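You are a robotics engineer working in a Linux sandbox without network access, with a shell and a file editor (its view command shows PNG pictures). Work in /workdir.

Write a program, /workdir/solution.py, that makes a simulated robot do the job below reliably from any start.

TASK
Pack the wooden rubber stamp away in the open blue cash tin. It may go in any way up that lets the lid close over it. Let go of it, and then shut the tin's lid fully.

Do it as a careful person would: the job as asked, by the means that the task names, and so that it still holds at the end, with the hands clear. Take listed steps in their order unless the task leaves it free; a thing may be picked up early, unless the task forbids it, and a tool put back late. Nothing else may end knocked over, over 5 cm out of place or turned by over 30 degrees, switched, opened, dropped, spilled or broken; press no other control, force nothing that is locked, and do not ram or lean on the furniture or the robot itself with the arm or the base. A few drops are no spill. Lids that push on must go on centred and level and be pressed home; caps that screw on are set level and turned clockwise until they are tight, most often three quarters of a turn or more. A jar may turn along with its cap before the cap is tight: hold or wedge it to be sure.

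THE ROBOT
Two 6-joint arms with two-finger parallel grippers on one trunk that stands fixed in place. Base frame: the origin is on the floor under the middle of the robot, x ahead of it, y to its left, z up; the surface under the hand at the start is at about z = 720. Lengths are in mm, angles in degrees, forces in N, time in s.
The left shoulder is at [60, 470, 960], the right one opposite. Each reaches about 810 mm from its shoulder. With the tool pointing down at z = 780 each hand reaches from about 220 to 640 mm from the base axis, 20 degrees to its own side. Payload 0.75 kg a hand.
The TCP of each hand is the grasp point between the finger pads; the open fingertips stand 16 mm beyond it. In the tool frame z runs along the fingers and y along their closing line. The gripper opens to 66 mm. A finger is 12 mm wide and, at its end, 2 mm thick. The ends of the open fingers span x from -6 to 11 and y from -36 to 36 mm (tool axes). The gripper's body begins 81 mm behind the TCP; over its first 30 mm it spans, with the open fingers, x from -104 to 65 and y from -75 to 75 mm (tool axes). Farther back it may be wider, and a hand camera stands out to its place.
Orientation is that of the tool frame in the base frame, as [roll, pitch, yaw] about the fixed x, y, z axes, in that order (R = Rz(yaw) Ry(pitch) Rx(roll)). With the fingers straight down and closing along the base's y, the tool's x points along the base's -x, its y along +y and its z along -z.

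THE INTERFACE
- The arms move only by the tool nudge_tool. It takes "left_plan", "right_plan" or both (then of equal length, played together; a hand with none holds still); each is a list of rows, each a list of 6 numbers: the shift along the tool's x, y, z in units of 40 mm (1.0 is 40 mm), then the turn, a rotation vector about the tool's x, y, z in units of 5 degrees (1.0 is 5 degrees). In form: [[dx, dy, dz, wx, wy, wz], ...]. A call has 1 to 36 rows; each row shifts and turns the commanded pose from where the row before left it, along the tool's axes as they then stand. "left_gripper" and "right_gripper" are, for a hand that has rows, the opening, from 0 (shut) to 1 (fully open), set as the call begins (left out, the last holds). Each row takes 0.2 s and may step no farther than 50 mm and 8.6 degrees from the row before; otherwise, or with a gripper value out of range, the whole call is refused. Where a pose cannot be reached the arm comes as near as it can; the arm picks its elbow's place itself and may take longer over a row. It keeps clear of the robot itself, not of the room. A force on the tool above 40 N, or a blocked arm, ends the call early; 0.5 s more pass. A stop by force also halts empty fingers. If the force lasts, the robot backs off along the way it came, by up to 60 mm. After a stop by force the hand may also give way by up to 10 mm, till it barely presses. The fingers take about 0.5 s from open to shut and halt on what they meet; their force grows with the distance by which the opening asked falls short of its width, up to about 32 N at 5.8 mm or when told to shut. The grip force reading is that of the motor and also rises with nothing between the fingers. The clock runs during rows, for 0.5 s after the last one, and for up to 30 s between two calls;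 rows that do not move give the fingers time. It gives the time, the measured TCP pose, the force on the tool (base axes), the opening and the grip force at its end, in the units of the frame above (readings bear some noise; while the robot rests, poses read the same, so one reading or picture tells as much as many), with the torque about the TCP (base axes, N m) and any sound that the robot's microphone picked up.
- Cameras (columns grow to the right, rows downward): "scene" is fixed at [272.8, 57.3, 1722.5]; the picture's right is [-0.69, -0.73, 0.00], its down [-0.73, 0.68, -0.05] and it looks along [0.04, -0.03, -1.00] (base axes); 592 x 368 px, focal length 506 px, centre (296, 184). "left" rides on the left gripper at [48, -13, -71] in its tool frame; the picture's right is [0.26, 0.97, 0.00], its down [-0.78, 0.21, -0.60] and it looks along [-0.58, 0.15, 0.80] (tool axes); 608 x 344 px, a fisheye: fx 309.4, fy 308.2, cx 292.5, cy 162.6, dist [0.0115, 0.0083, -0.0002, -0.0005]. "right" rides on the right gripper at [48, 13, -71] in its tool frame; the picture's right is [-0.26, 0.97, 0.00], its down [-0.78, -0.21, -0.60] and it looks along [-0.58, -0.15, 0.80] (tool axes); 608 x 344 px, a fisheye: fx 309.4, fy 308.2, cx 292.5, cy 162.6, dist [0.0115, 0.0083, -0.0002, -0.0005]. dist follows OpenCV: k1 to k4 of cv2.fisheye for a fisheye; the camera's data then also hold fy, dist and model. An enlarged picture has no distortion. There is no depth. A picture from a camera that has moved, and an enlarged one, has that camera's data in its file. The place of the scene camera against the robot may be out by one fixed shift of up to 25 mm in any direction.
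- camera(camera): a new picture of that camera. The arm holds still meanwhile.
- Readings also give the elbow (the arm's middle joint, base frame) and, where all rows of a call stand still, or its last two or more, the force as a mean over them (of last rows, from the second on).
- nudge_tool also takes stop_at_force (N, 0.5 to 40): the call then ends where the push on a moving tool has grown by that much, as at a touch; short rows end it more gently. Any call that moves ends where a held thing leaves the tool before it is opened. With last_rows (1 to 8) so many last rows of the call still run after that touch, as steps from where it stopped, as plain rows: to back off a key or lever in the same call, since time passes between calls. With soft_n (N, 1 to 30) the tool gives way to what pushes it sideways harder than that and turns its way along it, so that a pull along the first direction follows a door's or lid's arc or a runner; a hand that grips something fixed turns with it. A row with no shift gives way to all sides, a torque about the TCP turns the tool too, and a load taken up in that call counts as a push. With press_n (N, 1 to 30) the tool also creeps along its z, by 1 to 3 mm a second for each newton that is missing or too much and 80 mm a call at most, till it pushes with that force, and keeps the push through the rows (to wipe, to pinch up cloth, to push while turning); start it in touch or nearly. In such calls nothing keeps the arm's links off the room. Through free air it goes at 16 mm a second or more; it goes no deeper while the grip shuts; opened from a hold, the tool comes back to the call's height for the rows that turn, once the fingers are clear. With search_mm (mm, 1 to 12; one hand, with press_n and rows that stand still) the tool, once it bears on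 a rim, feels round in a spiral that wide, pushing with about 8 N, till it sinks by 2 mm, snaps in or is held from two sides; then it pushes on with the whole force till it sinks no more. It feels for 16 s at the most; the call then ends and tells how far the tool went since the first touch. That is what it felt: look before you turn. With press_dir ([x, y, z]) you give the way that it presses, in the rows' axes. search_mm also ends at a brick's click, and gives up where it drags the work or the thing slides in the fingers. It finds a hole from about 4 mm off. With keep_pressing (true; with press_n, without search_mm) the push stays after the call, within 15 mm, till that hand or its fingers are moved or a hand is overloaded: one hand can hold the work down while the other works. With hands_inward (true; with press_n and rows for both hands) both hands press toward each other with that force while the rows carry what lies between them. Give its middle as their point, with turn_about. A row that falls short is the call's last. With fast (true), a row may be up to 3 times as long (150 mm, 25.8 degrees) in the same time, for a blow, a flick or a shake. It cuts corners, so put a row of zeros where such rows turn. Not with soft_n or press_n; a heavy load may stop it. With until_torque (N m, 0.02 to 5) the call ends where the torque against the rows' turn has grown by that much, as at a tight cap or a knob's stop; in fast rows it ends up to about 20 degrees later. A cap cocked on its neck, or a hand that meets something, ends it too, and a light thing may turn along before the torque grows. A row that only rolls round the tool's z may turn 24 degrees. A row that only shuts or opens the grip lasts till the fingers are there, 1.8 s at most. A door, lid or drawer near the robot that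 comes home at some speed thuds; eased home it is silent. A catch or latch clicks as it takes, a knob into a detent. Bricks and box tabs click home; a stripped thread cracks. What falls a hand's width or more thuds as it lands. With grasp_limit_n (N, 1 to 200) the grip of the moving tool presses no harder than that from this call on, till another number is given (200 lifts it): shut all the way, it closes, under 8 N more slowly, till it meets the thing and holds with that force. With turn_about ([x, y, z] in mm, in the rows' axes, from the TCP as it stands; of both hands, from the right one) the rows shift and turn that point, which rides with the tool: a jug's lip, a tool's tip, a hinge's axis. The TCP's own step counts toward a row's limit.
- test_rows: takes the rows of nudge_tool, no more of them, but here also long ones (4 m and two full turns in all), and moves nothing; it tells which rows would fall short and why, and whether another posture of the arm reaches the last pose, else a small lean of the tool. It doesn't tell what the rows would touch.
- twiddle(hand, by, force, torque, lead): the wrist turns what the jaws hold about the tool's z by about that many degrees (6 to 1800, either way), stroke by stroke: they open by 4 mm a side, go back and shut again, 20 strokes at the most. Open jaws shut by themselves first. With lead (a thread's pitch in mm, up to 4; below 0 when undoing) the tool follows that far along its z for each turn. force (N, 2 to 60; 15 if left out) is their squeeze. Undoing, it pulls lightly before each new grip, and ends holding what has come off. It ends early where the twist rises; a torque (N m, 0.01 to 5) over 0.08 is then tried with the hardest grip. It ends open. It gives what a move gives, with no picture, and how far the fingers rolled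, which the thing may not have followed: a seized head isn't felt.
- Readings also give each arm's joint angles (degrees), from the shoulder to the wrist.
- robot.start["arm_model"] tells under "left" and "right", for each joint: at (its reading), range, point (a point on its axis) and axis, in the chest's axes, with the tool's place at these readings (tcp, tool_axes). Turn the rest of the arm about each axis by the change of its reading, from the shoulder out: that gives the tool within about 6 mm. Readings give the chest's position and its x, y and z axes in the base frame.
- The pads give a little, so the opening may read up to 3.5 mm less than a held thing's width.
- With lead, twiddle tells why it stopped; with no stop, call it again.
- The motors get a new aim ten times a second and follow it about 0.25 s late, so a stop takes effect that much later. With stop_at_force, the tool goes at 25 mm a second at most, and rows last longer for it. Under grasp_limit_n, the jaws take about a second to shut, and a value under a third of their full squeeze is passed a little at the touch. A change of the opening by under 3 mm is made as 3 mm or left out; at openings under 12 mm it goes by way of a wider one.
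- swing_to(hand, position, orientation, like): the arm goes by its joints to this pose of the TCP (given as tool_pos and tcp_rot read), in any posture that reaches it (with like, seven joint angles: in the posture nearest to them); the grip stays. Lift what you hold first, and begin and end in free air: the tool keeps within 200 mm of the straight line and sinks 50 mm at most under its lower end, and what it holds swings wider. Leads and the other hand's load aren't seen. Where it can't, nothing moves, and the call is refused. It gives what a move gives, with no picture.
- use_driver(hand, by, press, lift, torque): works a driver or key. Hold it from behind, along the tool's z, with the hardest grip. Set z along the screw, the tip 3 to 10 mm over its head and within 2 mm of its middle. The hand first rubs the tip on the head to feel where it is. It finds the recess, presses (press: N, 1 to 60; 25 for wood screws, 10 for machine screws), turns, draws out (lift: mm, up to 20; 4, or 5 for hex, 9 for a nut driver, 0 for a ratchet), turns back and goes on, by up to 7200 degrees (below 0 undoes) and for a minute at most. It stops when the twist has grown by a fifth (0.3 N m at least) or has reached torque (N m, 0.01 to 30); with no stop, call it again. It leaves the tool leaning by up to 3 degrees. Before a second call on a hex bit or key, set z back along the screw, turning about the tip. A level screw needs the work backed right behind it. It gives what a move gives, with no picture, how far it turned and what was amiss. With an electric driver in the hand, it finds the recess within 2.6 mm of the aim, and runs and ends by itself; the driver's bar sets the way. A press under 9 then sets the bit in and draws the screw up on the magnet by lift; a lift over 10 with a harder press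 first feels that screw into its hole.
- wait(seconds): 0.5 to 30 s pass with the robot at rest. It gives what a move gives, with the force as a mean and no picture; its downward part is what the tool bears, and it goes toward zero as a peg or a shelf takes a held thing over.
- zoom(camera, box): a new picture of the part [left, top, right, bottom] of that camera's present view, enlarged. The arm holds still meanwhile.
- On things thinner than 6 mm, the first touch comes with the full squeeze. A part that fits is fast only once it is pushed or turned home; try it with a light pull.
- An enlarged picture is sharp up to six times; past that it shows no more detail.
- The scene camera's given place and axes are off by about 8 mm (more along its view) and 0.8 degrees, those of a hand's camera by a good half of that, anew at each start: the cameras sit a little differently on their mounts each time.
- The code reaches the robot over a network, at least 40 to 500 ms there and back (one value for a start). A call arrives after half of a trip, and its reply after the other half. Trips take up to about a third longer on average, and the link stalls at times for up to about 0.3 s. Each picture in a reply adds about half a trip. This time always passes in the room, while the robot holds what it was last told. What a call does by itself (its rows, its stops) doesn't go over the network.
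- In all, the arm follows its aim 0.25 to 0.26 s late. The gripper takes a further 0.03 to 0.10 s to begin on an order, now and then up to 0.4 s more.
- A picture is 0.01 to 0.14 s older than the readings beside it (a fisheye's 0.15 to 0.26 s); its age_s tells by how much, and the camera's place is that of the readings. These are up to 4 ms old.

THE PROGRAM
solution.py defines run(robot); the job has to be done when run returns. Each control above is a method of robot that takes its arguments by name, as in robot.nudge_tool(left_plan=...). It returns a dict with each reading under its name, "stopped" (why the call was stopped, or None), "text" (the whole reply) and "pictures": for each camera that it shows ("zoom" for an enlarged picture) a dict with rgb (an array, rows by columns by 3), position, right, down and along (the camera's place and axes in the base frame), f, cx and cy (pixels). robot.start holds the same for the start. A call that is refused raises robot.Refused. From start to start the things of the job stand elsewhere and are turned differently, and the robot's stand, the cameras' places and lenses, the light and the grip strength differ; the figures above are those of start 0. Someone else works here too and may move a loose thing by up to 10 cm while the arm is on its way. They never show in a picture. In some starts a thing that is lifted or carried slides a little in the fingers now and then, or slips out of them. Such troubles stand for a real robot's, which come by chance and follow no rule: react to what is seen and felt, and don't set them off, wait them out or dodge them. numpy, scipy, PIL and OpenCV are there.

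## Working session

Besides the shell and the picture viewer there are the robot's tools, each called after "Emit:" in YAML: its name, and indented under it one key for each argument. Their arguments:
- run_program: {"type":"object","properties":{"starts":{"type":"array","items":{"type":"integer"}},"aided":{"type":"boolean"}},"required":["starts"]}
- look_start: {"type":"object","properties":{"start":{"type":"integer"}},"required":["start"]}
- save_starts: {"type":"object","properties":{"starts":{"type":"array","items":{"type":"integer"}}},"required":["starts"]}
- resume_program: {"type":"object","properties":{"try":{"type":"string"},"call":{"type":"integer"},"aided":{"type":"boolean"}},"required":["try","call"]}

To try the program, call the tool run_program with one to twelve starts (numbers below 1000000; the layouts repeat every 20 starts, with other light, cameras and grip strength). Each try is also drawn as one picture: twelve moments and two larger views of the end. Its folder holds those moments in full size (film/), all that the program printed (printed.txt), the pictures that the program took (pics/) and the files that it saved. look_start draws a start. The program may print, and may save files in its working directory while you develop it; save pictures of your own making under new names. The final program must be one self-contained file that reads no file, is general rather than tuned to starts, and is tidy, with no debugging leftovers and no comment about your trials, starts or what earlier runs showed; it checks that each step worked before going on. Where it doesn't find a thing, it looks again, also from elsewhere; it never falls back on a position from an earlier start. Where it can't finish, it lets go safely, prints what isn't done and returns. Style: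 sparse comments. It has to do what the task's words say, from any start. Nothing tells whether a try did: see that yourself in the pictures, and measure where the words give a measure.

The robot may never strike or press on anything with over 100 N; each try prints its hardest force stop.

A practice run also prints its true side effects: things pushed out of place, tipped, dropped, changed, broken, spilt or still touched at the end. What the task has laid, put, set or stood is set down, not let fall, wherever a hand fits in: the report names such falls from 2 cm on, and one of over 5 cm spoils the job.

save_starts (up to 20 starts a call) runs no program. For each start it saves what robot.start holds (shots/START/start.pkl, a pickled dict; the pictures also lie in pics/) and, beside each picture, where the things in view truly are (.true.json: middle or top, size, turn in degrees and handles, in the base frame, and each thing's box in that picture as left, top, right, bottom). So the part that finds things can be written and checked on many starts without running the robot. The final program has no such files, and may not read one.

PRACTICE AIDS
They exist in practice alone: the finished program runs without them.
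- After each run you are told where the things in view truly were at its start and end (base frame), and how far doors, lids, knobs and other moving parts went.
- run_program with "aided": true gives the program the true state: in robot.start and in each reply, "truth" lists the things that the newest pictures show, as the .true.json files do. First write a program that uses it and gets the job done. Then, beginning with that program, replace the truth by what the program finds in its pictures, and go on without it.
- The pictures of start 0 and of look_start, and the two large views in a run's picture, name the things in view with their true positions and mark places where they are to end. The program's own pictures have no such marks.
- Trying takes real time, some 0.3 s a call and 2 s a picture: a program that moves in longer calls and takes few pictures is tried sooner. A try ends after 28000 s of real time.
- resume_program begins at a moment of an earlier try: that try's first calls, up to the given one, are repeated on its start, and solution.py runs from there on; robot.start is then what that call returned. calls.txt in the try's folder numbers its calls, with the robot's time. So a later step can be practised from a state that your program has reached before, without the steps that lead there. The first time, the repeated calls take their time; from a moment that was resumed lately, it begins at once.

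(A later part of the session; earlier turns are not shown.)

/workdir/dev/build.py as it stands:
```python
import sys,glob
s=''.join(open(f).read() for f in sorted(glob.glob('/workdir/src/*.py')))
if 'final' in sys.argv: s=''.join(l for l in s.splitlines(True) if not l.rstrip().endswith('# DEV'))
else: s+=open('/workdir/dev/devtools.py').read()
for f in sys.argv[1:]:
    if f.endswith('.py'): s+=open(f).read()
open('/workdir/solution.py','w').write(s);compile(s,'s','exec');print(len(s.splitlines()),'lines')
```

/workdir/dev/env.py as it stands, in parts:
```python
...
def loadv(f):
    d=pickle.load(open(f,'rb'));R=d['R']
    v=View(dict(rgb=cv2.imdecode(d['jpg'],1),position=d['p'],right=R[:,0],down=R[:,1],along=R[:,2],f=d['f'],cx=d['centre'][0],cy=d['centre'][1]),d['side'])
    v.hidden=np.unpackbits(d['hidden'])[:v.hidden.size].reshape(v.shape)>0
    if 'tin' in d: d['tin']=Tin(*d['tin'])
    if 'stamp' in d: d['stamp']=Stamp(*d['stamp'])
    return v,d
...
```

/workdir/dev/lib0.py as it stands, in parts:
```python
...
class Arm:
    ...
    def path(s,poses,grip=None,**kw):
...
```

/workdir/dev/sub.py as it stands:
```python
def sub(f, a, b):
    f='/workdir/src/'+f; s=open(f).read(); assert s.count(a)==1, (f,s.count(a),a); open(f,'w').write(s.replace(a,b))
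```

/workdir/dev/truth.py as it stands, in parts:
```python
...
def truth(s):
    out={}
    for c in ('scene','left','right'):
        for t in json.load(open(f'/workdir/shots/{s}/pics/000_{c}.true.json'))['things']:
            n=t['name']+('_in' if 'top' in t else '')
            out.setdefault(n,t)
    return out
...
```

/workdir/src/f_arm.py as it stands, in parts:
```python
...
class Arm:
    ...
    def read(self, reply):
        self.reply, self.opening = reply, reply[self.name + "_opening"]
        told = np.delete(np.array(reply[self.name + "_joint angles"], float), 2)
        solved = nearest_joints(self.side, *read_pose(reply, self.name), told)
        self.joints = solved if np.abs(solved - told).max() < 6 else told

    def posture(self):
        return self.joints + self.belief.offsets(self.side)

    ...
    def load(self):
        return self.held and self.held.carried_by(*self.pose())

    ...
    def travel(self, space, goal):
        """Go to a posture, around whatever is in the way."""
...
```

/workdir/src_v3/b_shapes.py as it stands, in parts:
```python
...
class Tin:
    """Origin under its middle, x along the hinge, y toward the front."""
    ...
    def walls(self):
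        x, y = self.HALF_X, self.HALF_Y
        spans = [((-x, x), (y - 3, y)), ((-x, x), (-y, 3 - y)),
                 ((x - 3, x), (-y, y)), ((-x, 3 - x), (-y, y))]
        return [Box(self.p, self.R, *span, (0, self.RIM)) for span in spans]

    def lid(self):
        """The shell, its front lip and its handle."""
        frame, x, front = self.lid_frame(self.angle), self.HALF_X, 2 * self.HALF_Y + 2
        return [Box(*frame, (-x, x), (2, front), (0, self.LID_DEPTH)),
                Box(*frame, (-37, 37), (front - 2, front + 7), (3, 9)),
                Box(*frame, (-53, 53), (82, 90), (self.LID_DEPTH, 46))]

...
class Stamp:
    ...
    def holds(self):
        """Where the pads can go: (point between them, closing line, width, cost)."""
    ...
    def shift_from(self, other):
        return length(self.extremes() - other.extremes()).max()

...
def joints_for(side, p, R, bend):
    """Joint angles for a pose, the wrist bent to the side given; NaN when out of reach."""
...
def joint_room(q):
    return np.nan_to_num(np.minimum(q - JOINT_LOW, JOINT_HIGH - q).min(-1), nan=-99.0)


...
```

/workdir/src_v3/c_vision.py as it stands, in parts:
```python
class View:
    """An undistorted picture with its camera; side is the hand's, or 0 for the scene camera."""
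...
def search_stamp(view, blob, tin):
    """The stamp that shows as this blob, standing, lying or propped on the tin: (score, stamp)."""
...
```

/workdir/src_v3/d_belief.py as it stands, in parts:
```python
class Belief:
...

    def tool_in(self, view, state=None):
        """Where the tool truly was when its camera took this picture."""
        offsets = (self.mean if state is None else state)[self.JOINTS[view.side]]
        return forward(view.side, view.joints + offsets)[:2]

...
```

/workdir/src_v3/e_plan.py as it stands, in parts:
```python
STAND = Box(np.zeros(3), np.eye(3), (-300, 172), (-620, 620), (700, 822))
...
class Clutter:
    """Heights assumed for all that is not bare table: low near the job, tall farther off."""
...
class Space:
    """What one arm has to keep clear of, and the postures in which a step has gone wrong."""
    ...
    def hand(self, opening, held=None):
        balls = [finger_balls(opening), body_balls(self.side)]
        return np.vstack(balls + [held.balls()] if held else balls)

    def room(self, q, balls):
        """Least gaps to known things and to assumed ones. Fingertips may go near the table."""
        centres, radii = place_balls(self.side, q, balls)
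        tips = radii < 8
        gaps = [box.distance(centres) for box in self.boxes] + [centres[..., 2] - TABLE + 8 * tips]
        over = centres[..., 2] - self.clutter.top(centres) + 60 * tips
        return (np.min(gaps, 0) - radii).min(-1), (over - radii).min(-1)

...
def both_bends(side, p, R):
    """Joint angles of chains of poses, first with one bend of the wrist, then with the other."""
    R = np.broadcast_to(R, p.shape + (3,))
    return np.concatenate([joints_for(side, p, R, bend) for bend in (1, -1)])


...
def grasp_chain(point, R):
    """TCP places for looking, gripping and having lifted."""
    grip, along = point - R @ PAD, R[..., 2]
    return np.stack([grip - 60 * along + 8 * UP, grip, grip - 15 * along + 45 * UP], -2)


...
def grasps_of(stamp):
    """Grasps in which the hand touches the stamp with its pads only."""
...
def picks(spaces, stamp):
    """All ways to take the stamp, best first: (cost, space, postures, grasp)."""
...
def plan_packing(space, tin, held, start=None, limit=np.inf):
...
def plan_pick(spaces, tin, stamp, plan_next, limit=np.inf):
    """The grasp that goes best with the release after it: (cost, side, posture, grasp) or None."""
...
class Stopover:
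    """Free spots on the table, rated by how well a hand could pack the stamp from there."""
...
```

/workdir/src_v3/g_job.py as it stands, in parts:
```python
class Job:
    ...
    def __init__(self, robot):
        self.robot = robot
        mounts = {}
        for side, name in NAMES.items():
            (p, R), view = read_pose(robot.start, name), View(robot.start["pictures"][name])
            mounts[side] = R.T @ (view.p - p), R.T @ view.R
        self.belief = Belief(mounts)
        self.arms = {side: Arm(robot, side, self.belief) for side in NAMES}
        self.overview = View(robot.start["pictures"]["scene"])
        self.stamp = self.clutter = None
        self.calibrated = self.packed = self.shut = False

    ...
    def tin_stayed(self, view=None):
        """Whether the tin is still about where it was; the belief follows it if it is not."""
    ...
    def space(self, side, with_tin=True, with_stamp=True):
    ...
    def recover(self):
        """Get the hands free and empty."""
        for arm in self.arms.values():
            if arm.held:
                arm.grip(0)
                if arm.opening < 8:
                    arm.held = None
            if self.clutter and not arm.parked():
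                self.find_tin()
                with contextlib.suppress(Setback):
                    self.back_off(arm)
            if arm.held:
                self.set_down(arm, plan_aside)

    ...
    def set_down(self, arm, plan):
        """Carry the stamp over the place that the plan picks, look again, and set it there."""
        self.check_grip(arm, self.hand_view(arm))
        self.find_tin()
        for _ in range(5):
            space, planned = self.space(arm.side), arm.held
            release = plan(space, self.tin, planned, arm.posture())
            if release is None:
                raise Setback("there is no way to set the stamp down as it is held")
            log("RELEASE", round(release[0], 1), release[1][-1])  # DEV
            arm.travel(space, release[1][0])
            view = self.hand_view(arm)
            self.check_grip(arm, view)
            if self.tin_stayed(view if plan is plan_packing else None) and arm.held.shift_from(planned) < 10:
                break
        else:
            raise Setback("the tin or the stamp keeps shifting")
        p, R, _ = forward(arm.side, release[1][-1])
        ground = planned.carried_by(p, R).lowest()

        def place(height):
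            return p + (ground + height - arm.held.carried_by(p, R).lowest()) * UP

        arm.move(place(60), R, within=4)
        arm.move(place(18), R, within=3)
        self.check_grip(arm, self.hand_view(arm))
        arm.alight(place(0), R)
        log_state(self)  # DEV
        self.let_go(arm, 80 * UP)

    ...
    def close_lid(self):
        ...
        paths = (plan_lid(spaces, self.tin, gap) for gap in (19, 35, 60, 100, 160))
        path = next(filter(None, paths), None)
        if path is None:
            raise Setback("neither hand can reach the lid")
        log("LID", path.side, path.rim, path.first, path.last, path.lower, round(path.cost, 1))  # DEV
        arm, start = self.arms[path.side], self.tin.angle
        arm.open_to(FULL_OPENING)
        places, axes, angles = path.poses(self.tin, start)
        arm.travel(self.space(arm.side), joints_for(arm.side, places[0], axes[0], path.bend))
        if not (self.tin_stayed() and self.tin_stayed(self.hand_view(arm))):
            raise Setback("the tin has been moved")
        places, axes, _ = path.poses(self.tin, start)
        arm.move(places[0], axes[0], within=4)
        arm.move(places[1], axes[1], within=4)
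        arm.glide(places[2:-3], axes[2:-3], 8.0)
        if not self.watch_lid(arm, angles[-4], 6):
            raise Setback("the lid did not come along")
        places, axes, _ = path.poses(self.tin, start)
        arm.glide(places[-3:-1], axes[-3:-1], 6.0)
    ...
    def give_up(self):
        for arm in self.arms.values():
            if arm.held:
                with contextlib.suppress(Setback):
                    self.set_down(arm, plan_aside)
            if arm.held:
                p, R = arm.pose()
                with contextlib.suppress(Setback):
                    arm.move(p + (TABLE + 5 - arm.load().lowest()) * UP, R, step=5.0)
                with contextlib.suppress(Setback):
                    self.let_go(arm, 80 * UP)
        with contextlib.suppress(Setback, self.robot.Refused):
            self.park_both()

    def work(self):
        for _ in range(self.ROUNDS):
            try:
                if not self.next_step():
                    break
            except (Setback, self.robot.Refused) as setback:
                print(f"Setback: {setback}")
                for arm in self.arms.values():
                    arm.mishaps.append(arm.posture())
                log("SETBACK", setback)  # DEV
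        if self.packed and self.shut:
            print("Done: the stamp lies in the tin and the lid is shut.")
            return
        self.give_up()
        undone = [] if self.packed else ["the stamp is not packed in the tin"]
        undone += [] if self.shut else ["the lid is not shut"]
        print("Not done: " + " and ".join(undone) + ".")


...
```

View /workdir/dev/v.png

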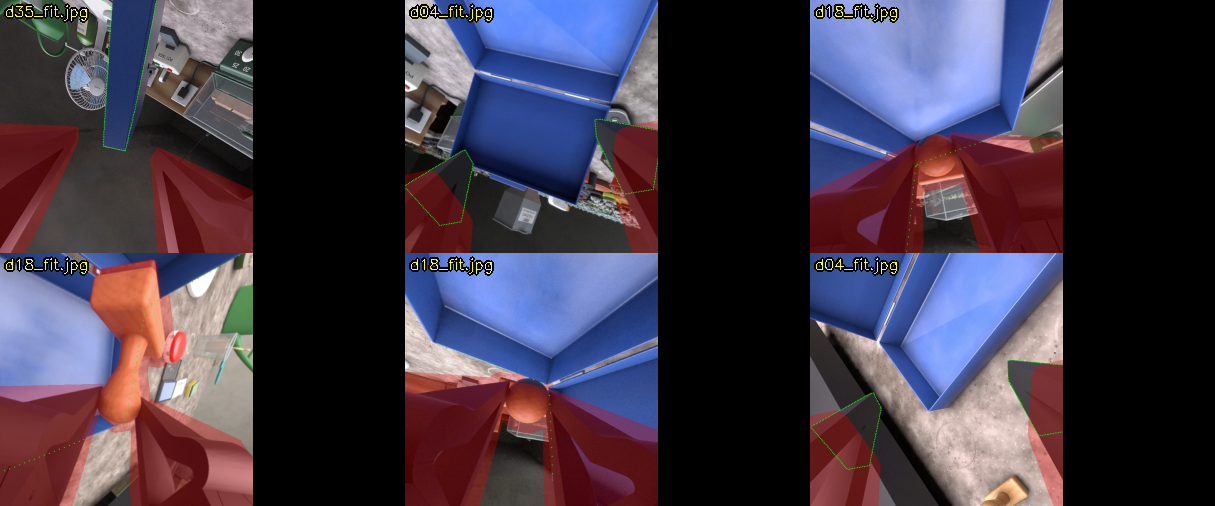

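```bash
cd /workdir && python3 - <<'E'
exec(open('dev/sub.py').read())
sub('d_belief.py','''    def tool_in(self, view, state=None):
''','''    def doubt_offsets(self, side):
        """The joints' play may lie the other way in a very different posture."""
        self.cov[self.JOINTS[side], self.JOINTS[side]] += np.diag(np.repeat([0.15, 0.7], 3)) ** 2

    def tool_in(self, view, state=None):
''')
sub('g_job.py','''        arm.travel(self.space(arm.side), joints_for(arm.side, places[0], axes[0], path.bend))
''','''        arm.travel(self.space(arm.side), joints_for(arm.side, places[0], axes[0], path.bend))
        self.belief.doubt_offsets(arm.side)
''')
E
grep -E "STATE|TRUTH|SETBACK|DROP" runs/023_start123/out.txt | tail -5 | cut -c1-200
cat > dev/t.py <<'E'
exec(open('dev/env.py').read())
import json,re
f=sorted(glob.glob('runs/023_start123/v*_search.pkl'))
tin=Tin((426,38),-122,105)
best=(0,None)
for g in f[-6:]:
    v,d=loadv(g);best=max(best,search_stamp(v,d['blob'],d['tin']),key=lambda b:b[0])
st=best[1];print(best[0],st.middle,st.R.round(2).tolist())
p=sorted(glob.glob('runs/023_start123/pics/*_scene.json'))[-1];d=json.load(open(p));d['rgb']=cv2.imread(p[:-4]+'png')[...,::-1]
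cl=Clutter(View(d),tin,st)
sp=[Space(s,[STAND]+tin.walls()+tin.lid(),cl) for s in (1,-1)]
print([(h[0],h[2]) for h in st.holds()]);G=grasps_of(st);print(len(G))
P=picks(sp,st)
for c,s,q,g in P[:8]:
    r=plan_packing(s,tin,g.held);print(round(c,1),s.side,q[1],g.on_stamp,g.R[:,2],r and r[0])
so=Stopover(sp,tin,st);print(so.costs.min(),len(so.spots));print(plan_pick(sp,tin,st,so.plan))
for g in G:
    q=both_bends(1,grasp_chain(g.point,g.R)[None],g.R[None,None]);r=joint_room(q).min(1).max()
    if r>-20: print(g.on_stamp,g.R[:,2],r,sp[0].room(q[joint_room(q).min(1).argmax()],sp[0].hand(52)))
E
python3 dev/t.py
```

```text
TRUTH tin [426.0, 38.0, 724.0] -122.0 105.0 stamp [669.0, -119.0, 736.0] 76.0 89 [719.0, 752.0]
SETBACK neither hand can bring the stamp to the tin
STATE tin [421.8  43.5] 239.1 104.6 stamp (array([ 668.6, -109.7,  734.1]), [0.97, -0.22, 0.02], 77) packed False cpu 55
TRUTH tin [426.0, 38.0, 724.0] -122.0 105.0 stamp [669.0, -119.0, 736.0] 76.0 89 [719.0, 752.0]
SETBACK neither hand can bring the stamp to the tin
0.9394950615055317 [ 668.5 -109.9  735. ] [[0.21, 0.03, 0.98], [0.98, -0.01, -0.21], [0.01, 1.0, -0.03]]
[(array([ 691.4, -114.9,  737.8]), 31.0), (array([ 691.4, -114.9,  737.8]), 31.0), (array([ 691.4, -114.9,  737.8]), 31.0), (array([ 634.2, -126. ,  737.8]), 17.0), (array([644.1, -81. , 737.8]), 17.0)]
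85
inf 1 [nan nan nan nan nan nan] [ 0.   3.4 62.4] [ 0.  0. -1.] 1.2236511328116133
inf 1 [nan nan nan nan nan nan] [ 0.   3.4 62.4] [ 0.  0. -1.] 1.1769657242702336
inf 1 [nan nan nan nan nan nan] [ 0.   3.4 62.4] [ 0.3 -0.1 -1. ] 0.2625038392741307
inf 1 [nan nan nan nan nan nan] [ 0.   3.4 62.4] [ 0.3 -0.1 -1. ] 0.2500121797153412
inf 1 [nan nan nan nan nan nan] [ 0.   3.4 62.4] [ 0.5 -0.1 -0.9] 0.6715180866386973
inf 1 [nan nan nan nan nan nan] [ 0.   3.4 62.4] [ 0.5 -0.1 -0.9] 0.271062608937846
inf 1 [nan nan nan nan nan nan] [ 0.   3.4 62.4] [ 0.6 -0.1 -0.8] 0.3742848408556894
inf 1 [nan nan nan nan nan nan] [ 0.   3.4 62.4] [-0.3  0.1 -1. ] 0.25118224790765725
3.006774490327451 16
None
[-23.    2.    8.9] [ 0.1  0.6 -0.8] -7.415833301295237 (array([64. , 10.1, 66.5]), array([-101.5, -105.3,  -55.6]))
[-23.    2.    8.9] [ 0.1  0.6 -0.8] -8.014335201100863 (array([65.9, 12. , 68.5]), array([  0.1, -39.7,  16.8]))
[-23.    2.    8.9] [ 0.1  0.8 -0.6] -5.831344897936688 (array([38.5, -8. , 46.6]), array([-153.8, -131.7,  -91.8]))
[-23.    2.    8.9] [ 0.1  0.8 -0.6] -5.848874713466756 (array([59.6, 13. , 67.7]), array([-37.8, -43.6,  11. ]))
[-23.    2.    8.9] [ 0.2  0.8 -0.5] -6.664619389788399 (array([ 10.7, -29.1,  23.9]), array([-181.6, -145.3, -114.5]))
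[-23.    2.    8.9] [ 0.2  0.8 -0.5] -6.411516296301741 (array([44.6,  4.8, 57.7]), array([-87. , -71.8, -33. ]))
[-23.    2.    8.9] [ 0.2  0.9 -0.4] -8.843467141741726 (array([-17.2, -49.6,   1.5]), array([-209.5, -158.6, -129. ]))
[-23.    2.    8.9] [ 0.2  0.9 -0.4] -8.368080329230509 (array([23.8, -8.6, 42.5]), array([-147.8, -107.9,  -70.5]))
```

```bash
cd /workdir && python3 dev/build.py final && python3 - <<'E'
import ast,re,collections
s=open('solution.py').read();t=ast.parse(s)
loads=collections.Counter()
for n in ast.walk(t):
    if isinstance(n,ast.Name) and isinstance(n.ctx,ast.Load): loads[n.id]+=1
    if isinstance(n,ast.Attribute) and isinstance(n.ctx,ast.Load): loads[n.attr]+=1
for n in ast.walk(t):
    if isinstance(n,(ast.FunctionDef,ast.ClassDef)) and not loads[n.name] and n.name not in('__init__','run'): print('unused def',n.name)
    if isinstance(n,ast.Attribute) and isinstance(n.ctx,ast.Store) and not loads[n.attr]: print('unused attr',n.attr)
    if isinstance(n,ast.Name) and isinstance(n.ctx,ast.Store) and not loads[n.id] and n.id!='_': print('unused name',n.id)
    if isinstance(n,ast.FunctionDef):
        L={x.id for x in ast.walk(n) if isinstance(x,ast.Name) and isinstance(x.ctx,ast.Load)}
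        S={x.id for x in ast.walk(n) if isinstance(x,ast.Name) and isinstance(x.ctx,ast.Store)}|{a.arg for a in n.args.args}
        u=S-L-{'_','self'}
        if u: print('unused local',n.name,u)
import builtins
defs={n.name for n in ast.walk(t) if isinstance(n,(ast.FunctionDef,ast.ClassDef))}|{n.id for n in ast.walk(t) if isinstance(n,ast.Name) and isinstance(n.ctx,ast.Store)}|{n.arg for n in ast.walk(t) if isinstance(n,ast.arg)}|{(a.asname or a.name) for n in ast.walk(t) if isinstance(n,(ast.Import,ast.ImportFrom)) for a in n.names}|{n.name for n in ast.walk(t) if isinstance(n,ast.ExceptHandler)}
print('undefined',{n.id for n in ast.walk(t) if isinstance(n,ast.Name)}-defs-set(dir(builtins)))
print('long',[(i+1,len(l)) for i,l in enumerate(s.splitlines()) if len(l)>108])
for n in ast.walk(t):
    if isinstance(n,(ast.FunctionDef,ast.ClassDef)) and ast.get_docstring(n): print(n.name,':',ast.get_docstring(n).splitlines()[0][:110])
E
grep -n '#' solution.py; grep -n '\.cost\b' solution.py | head -20
```

```text
1631 lines
undefined set()
long [(1505, 109)]
turn : Rotation matrices about an axis; with no angle given, the axis is a rotation vector.
Tin : Origin under its middle, x along the hinge, y toward the front.
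Stamp : Origin in the middle of the sole, x along the block, z toward the knob.
forward : TCP, tool axes and elbow for joint angles; side is 1 for the right arm, -1 for the left.
joints_for : Joint angles for a pose, the wrist bent to the side given; NaN when out of reach.
finger_balls : Balls (x, y, z, radius) that fill the fingers, in tool axes.
place_balls : Centres and radii of the hand's balls and of some along the forearm.
View : An undistorted picture with its camera; side is the hand's, or 0 for the scene camera.
outline : Points on the outline of convex parts, as (corner, corner, share), and their normals.
find_edges : How far out along each normal the colour ends, and how sharply.
fit_outline : Fit model(x) to the picture, x being a standard normal guess: (match, x, covariance).
best_fit : Fit from the expected pose, then from others around it until the match is enough.
blobs : Connected parts of a mask with an area in the range given, largest first.
slide_onto : The level shift that lays the parts over a blob, and how well they then cover it.
search_tin : The tin, anywhere in the picture and at any turn, or None.
wooden_blobs : Blobs with the colour and roughly the size of the stamp, on the table or in the tin.
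search_stamp : The stamp that shows as this blob, standing, lying or propped on the tin: (score, stamp).
place_stamp : The stamp in about this attitude, at the place and heading that suit the blob best.
sole_fits : One, less the share of the blob that is red where the rubber sole cannot show.
refit_stamp : The stamp near this pose, or None; spread maps standard guesses to its changes.
Belief : A Kalman filter over the arms' joint offsets, the cameras' mounts and the tin's pose.
Clutter : Heights assumed for all that is not bare table: low near the job, tall farther off.
Space : What one arm has to keep clear of, and the postures in which a step has gone wrong.
chain_cost : Cost of the wrist's spin along chains of nearby poses.
fine_path : Even steps through the postures; a turn of one degree counts as 4 mm.
both_bends : Joint angles of chains of poses, first with one bend of the wrist, then with the other.
cheapest : Least full cost under limit and its index, trying candidates in order of their bounds.
grasp_chain : TCP places for looking, gripping and having lifted.
grasps_of : Grasps in which the hand touches the stamp with its pads only.
grasp_costs : Costs and postures of grasps at these points, with either bend of the wrist.
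picks : All ways to take the stamp, best first: (cost, space, postures, grasp).
lying_turns : Turns in which the stamp may be let go so that it settles lying, and what each costs.
plan_release : The cheapest way to set the held stamp on one of the spots: (cost, postures) or None.
plan_pick : The grasp that goes best with the release after it: (cost, side, posture, grasp) or None.
plan_aside : A way to put the held stamp on a free spot nearby, standing if that can be done.
Stopover : Free spots on the table, rated by how well a hand could pack the stamp from there.
lid_poses : Tool poses that carry a point of the lid's rim on one finger, the other above the lid.
LidPath : The open fingers slide over the lid's rim, tip it, bear it down and slide out.
lid_cost : Cost of postures at the lid, which only the fingers may come near.
plan_lid : The cheapest path that bears the lid down until this gap is left at the finger, or None.
plan_press : Shut fingers above the lid, and then on the shut lid: (cost, side, postures).
Setback : A step did not go as planned; look again and retry.
Arm : One arm, steered in joint space. Postures and poses are the true ones, not the readings.
lid : The shell, its front lip and its handle.
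contains : Whether the stamp is within the walls and low enough for the lid.
resting : Whether it stands, or lies on a side or an end of its block.
holds : Where the pads can go: (point between them, closing line, width, cost).
changed : Shifted, and turned about the knob.
bare_table : Pixels of the grey table top, against which all colours are measured.
scale : Pixels per mm on the table under the camera.
hide_before : Hide what the boxes cover of a thing at this point.
doubt_offsets : The joints' play may lie the other way in a very different posture.
tool_in : Where the tool truly was when its camera took this picture.
update : Match a thing, whose pose(state) is (p, R, extra), to a picture and learn from it.
see_fingers : Learn where the hand's camera sits from the fingertips in its picture.
room : Least gaps to known things and to assumed ones. Fingertips may go near the table.
cost : How awkward each posture is; infinite where it will not do.
route : Postures that lead to goal with room to spare, or None.
send : Run rows that end at self.command, and check that the arm got there.
get_in_step : After a stop the commanded pose is unknown; a swing sets it to the measured one.
with_lead : Commands that run ahead of a path by the play that friction leaves in each joint.
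follow : Go through postures in steps of this size, easing in and out.
travel : Go to a posture, around whatever is in the way.
glide : Go through nearby poses.
move : Go straight to a pose.
alight : Go slowly down to a pose, or as far as the ground allows, and then up a little.
correct : Take out the error that the soft joints leave, but do not lean on anything.
scene_view : A picture from above, enlarged around the points if any are given.
see_tin : Update the belief from a picture in which the stamp may cover part of the tin.
see_tin_anew : Like see_tin, for a tin that may be off the guess by about this shift and lid angle.
confirm_tin : Whether all of the tin's outline shows from above about where it is expected.
find_tin : Find the tin from above, where it was or wherever it is now.
find_tin_by_hand : Look out over the table with each hand's camera, from high above it.
tin_stayed : Whether the tin is still about where it was; the belief follows it if it is not.
stamp_in : What looks most like the stamp: (score, stamp). Blobs seen from above are enlarged.
find_stamp : Look from above, then with the hands' cameras from several places.
go_and_face : Bring the hand's camera to a clear view of the spot from well above it.
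calibrate : Tie the arms and all cameras together by looking at the fingertips and at the tin.
look_around : With both arms out of the way, find the tin and what else is about.
survey : See how far the job has got.
back_off : Get the hand out of a tight place: up with a load, else back along the fingers.
recover : Get the hands free and empty.
move_stamp : Carry the stamp into the tin or, if that is awkward, to a better place to start from.
check_grip : See how the stamp sits in the fingers now.
set_down : Carry the stamp over the place that the plan picks, look again, and set it there.
watch_lid : Whether the lid is seen near this angle.
press_lid : Press home a lid that has stayed ajar.
next_step : Do what is due; False when nothing is left that can be done.
188:# Spans in x and in y (from the gripping face) at some z, in tool axes.
1212:    # Looking
1387:    # Moving
1434:    # The stamp
1528:    # The lid
1556:            # The fingertip may still be caught behind the wall.
1582:    # The whole job
808:        self.point, self.R, self.width, self.cost = point, R, width, cost
831:    return space.cost(q, space.hand(stamp.approach_opening())).max(1) + chain_cost(q), q
841:            found.append((cost + grasp.cost, space, q, grasp))
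877:                       lambda batch: base[batch] + space.cost(q[batch], balls).max(1), limit)
940:                self.costs = np.minimum(self.costs, packing[0] + grasp.cost + costs.min(0))
987:    return space.adding([tin.body()] + lids[0] + lids[1]).cost(q, body_balls(space.side))
1024:            best.bend, best.cost = bend, limit
1036:    costs = space.cost(q[:, 0], space.hand(0)) + joint_cost(q[:, 1]) + chain_cost(q) + np.tile(lean, 2) / 20
```

```bash
cd /workdir && python3 - <<'E'
import re,glob,sys,numpy as np
sys.path.insert(0,'dev')
from truth import truth
for d in sorted(glob.glob('runs/028_*')+glob.glob('runs/027_*')+glob.glob('runs/017_*')):
    s=int(d.split('start')[1]);T={**truth(300+s%20),**truth(s%20)}
    m=re.search(r'STATE tin \[(.*?)\].*?array\((\[.*?\])',open(d+'/out.txt').read())
    print(s,(np.array(eval(m[2]))-T['rubber stamp']['centre'])[:2].round(),(np.array(m[1].split(),float)-T['cash tin']['centre'][:2]).round(),end=' | ')
E
python3 - <<'E'
import re,glob
exec(open('/workdir/dev/sub.py').read())
drop=['Connected parts of a mask with an area','The tin, anywhere in the picture','Blobs with the colour and roughly','Cost of the wrist\'s spin','Costs and postures of grasps at these','A way to put the held stamp on a free spot','Go through nearby poses','Go straight to a pose','Go to a posture, around','Find the tin from above, where it was','Look out over the table with each','Look from above, then with the hands','With both arms out of the way','See how far the job has got','Get the hands free and empty','See how the stamp sits','Press home a lid','Whether the lid is seen near','A picture from above, enlarged','Whether all of the tin\'s outline shows','Like see_tin, for a tin','Postures that lead to goal','Go through postures in steps','The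 stamp in about this attitude','Fit from the expected pose, then','Grasps in which the hand touches','Centres and radii of the hand\'s balls','Hide what the boxes cover','Bring the hand\'s camera to a clear','Get the hand out of a tight place','Update the belief from a picture in which','Run rows that end at self.command','Cost of postures at the lid','Joint angles of chains of poses, first']
for f in glob.glob('/workdir/src/*.py'):
    L=open(f).read().splitlines(True)
    K=[l for l in L if not (l.strip().startswith('"""') and l.strip().endswith('"""') and any(l.strip()[3:].startswith(x) for x in drop))]
    open(f,'w').write(''.join(K))
sub('e_plan.py','            best.bend, best.cost = bend, limit\n','            best.bend = bend\n            best.cost = limit  # DEV\n')
sub('g_job.py','''            if self.tin_stayed(view if plan is plan_packing else None) and arm.held.shift_from(planned) < 10:
''','''            stayed = self.tin_stayed(view if plan is plan_packing else None)
            if stayed and arm.held.shift_from(planned) < 10:
''')
sub('g_job.py','''        self.robot = robot
        mounts = {}
''','''        self.robot = robot
        self.failures = (Setback, robot.Refused, ValueError, cv2.error)
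        mounts = {}
''')
sub('g_job.py','except (Setback, self.robot.Refused) as setback:','except self.failures as setback:')
sub('g_job.py','''                with contextlib.suppress(Setback):
                    self.set_down(arm, plan_aside)
''','''                with contextlib.suppress(*self.failures):
                    self.set_down(arm, plan_aside)
''')
sub('g_job.py','with contextlib.suppress(Setback, self.robot.Refused):','with contextlib.suppress(*self.failures):')
E
echo; python3 dev/build.py
```

```text
100 [4. 2.] [3. 1.] | 101 [-3.  1.] [-3.  1.] | 102 [6. 9.] [2. 6.] | 103 [-0.  5.] [-3.  3.] | 104 [8. 3.] [7. 5.] | 105 [ 4. -1.] [ 7. -3.] | 106 [-2. -2.] [ 1. -3.] | 107 [ 0. -5.] [-1. -5.] | 108 [ 0. -8.] [-1. -4.] | 109 [ 3. -6.] [ 9. -8.] | 110 [-5.  0.] [-4. -0.] | 111 [ 3. -0.] [2. 2.] | 300 [2. 3.] [2. 1.] | 303 [4. 7.] [-1.  5.] | 306 [-3. -2.] [ 3. -3.] | 328 [ 2. -4.] [ 1. -0.] | 201 [-4.  3.] [-3.  1.] | 202 [5. 9.] [1. 8.] | 205 [ 3. -4.] [ 8. -3.] | 209 [ 5. -8.] [ 9. -8.] | 212 [ 2. -3.] [ 4. -6.] | 213 [ 5. -0.] [3. 3.] | 214 [ 6. -6.] [ 8. -7.] | 215 [6. 5.] [6. 4.] | 216 [-3.  2.] [ 4. -2.] | 217 [7. 0.] [ 4. -1.] | 218 [-5. -0.] [-5. -1.] | 219 [4. 8.] [5. 7.] | 
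1685 lines
```

Emit:
run_program:
  starts: [202,209]
  aided: true

```text
start 202: the program ran to its end; ended at 143 s after 76 calls; force stops 0; side effects: none; picture: runs/029_start202/film.png
truly, at the start (base frame, mm): rubber stamp middle [487.0, -122.0, 759.0], turned 21.0 degrees; cash tin top [457.0, 58.0, 724.0], turned 1.0 degrees; cash tin lid middle [459.0, -72.0, 854.0], turned to 105.0 degrees (shut 0.0, open 105.0); cash tin middle [457.0, 58.0, 746.0], turned 1.0 degrees; bench scale tare button middle [464.0, 325.0, 739.0], slid to -0.0 (shut 0.0, open 2.0)
truly, at the end (base frame, mm): cash tin top [460.0, 60.0, 724.0], turned 0.0 degrees; cash tin lid middle [460.0, 62.0, 796.0], turned to -0.0 degrees (shut 0.0, open 105.0); bench scale tare button middle [464.0, 325.0, 739.0], slid to -0.0 (shut 0.0, open 2.0)
truly, parts that move: cash tin lid turns from 0 (shut) to 105 (open) degrees: 105 at the start, -0 to 105 on the way, -0 at the end; bench scale tare button slides from 0 (shut) to 2 (open) mm: -0 at the start, -0 to -0 on the way, -0 at the end; dial turns from 0 (shut) to 355 (open) degrees: 0 at the start, 0 to 0 on the way, 0 at the end; desk fan vanes turns from 0 (shut) to 180 (open) degrees: 0 at the start, 0 to 0 on the way, 0 at the end; thermostat dial turns from 0 (shut) to 180 (open) degrees: 0 at the start, 0 to 0 on the way, 0 at the end; desk fan speed dial turns from 0 (shut) to 120 (open) degrees: 0 at the start, 0 to 0 on the way, 0 at the end
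Done: the stamp lies in the tin and the lid is shut.

start 209: the program ran to its end; ended at 191 s after 108 calls; force stops 0; side effects: none; picture: runs/029_start209/film.png
truly, at the start (base frame, mm): rubber stamp middle [519.0, -157.0, 759.0], turned -67.0 degrees; cash tin top [551.0, 89.0, 724.0], turned 150.0 degrees; cash tin lid middle [615.0, 202.0, 854.0], turned to 105.0 degrees (shut 0.0, open 105.0); dial middle [640.0, -165.0, 768.0], turned to 0.0 degrees (shut 0.0, open 355.0); ink pad middle [560.0, -290.0, 728.0], turned -90.0 degrees; cash tin middle [551.0, 89.0, 746.0], turned 150.0 degrees; kitchen timer middle [640.0, -165.0, 737.0], turned -90.0 degrees; bench scale tare button middle [514.0, 325.0, 739.0], slid to -0.0 (shut 0.0, open 2.0)
truly, at the end (base frame, mm): rubber stamp middle [550.0, 98.0, 740.0], turned -101.0 degrees; cash tin top [553.0, 88.0, 724.0], turned 151.0 degrees; cash tin lid middle [552.0, 85.0, 796.0], turned to -0.0 degrees (shut 0.0, open 105.0)
truly, parts that move: cash tin lid turns from 0 (shut) to 105 (open) degrees: 105 at the start, -0 to 105 on the way, -0 at the end; dial turns from 0 (shut) to 355 (open) degrees: 0 at the start, 0 to 0 on the way, 0 at the end; bench scale tare button slides from 0 (shut) to 2 (open) mm: -0 at the start, -0 to -0 on the way, -0 at the end; desk fan vanes turns from 0 (shut) to 180 (open) degrees: 0 at the start, 0 to 0 on the way, 0 at the end; desk fan speed dial turns from 0 (shut) to 120 (open) degrees: 0 at the start, 0 to 0 on the way, 0 at the end; thermostat dial turns from 0 (shut) to 180 (open) degrees: 0 at the start, 0 to 0 on the way, 0 at the end; propagator vent slides from 0 (shut) to 45 (open) mm: 0 at the start, 0 to 0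 on the way, 0 at the end
Done: the stamp lies in the tin and the lid is shut.
```

```bash
cd /workdir && python3 dev/rep.py runs/029_start* | cut -c1-300; rm -rf src_v3 && cp -r src src_v3; python3 dev/build.py final; grep -c -E 'DEV|log\(|log_|dump\(|show\(|open\(|pickle|truth' solution.py; grep -n -E 'DEV|[^.]log\(|log_|dump\(|show\(|open\(|pickle|truth' solution.py; tail -42 solution.py
```

```text
202 s0.98 pack 3.8R rel3.8 <tilt80 z725> s0.91 lid0.9 7.3° {'thud'} -0.0° -0.0° | refit min 0.83 bad updates [(0.72, 0.8)]
209 s0.72 relay 1.7R rel1.7 <tilt7 z720> s0.76 pack 1.1L rel1.9 <tilt86 z726> s0.8 lid0.0 8.9° {'thud'} -0.0° -0.0° | refit min 0.67 bad updates [(0.52, 1.1), (0.81, 30.2)]
1599 lines
1
        elif self.tin.angle > self.OPEN_FROM:
            self.close_lid()
        elif self.packed and not self.shut:
            self.press_lid()
        else:
            return False
        return True

    def give_up(self):
        for arm in self.arms.values():
            if arm.held:
                with contextlib.suppress(*self.failures):
                    self.set_down(arm, plan_aside)
            if arm.held:
                p, R = arm.pose()
                with contextlib.suppress(Setback):
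                    arm.move(p + (TABLE + 5 - arm.load().lowest()) * UP, R, step=5.0)
                with contextlib.suppress(Setback):
                    self.let_go(arm, 80 * UP)
        with contextlib.suppress(*self.failures):
            self.park_both()

    def work(self):
        for _ in range(self.ROUNDS):
            try:
                if not self.next_step():
                    break
            except self.failures as setback:
                print(f"Setback: {setback}")
                for arm in self.arms.values():
                    arm.mishaps.append(arm.posture())
        if self.packed and self.shut:
            print("Done: the stamp lies in the tin and the lid is shut.")
            return
        self.give_up()
        undone = [] if self.packed else ["the stamp is not packed in the tin"]
        undone += [] if self.shut else ["the lid is not shut"]
        print("Not done: " + " and ".join(undone) + ".")


def run(robot):
    Job(robot).work()
```

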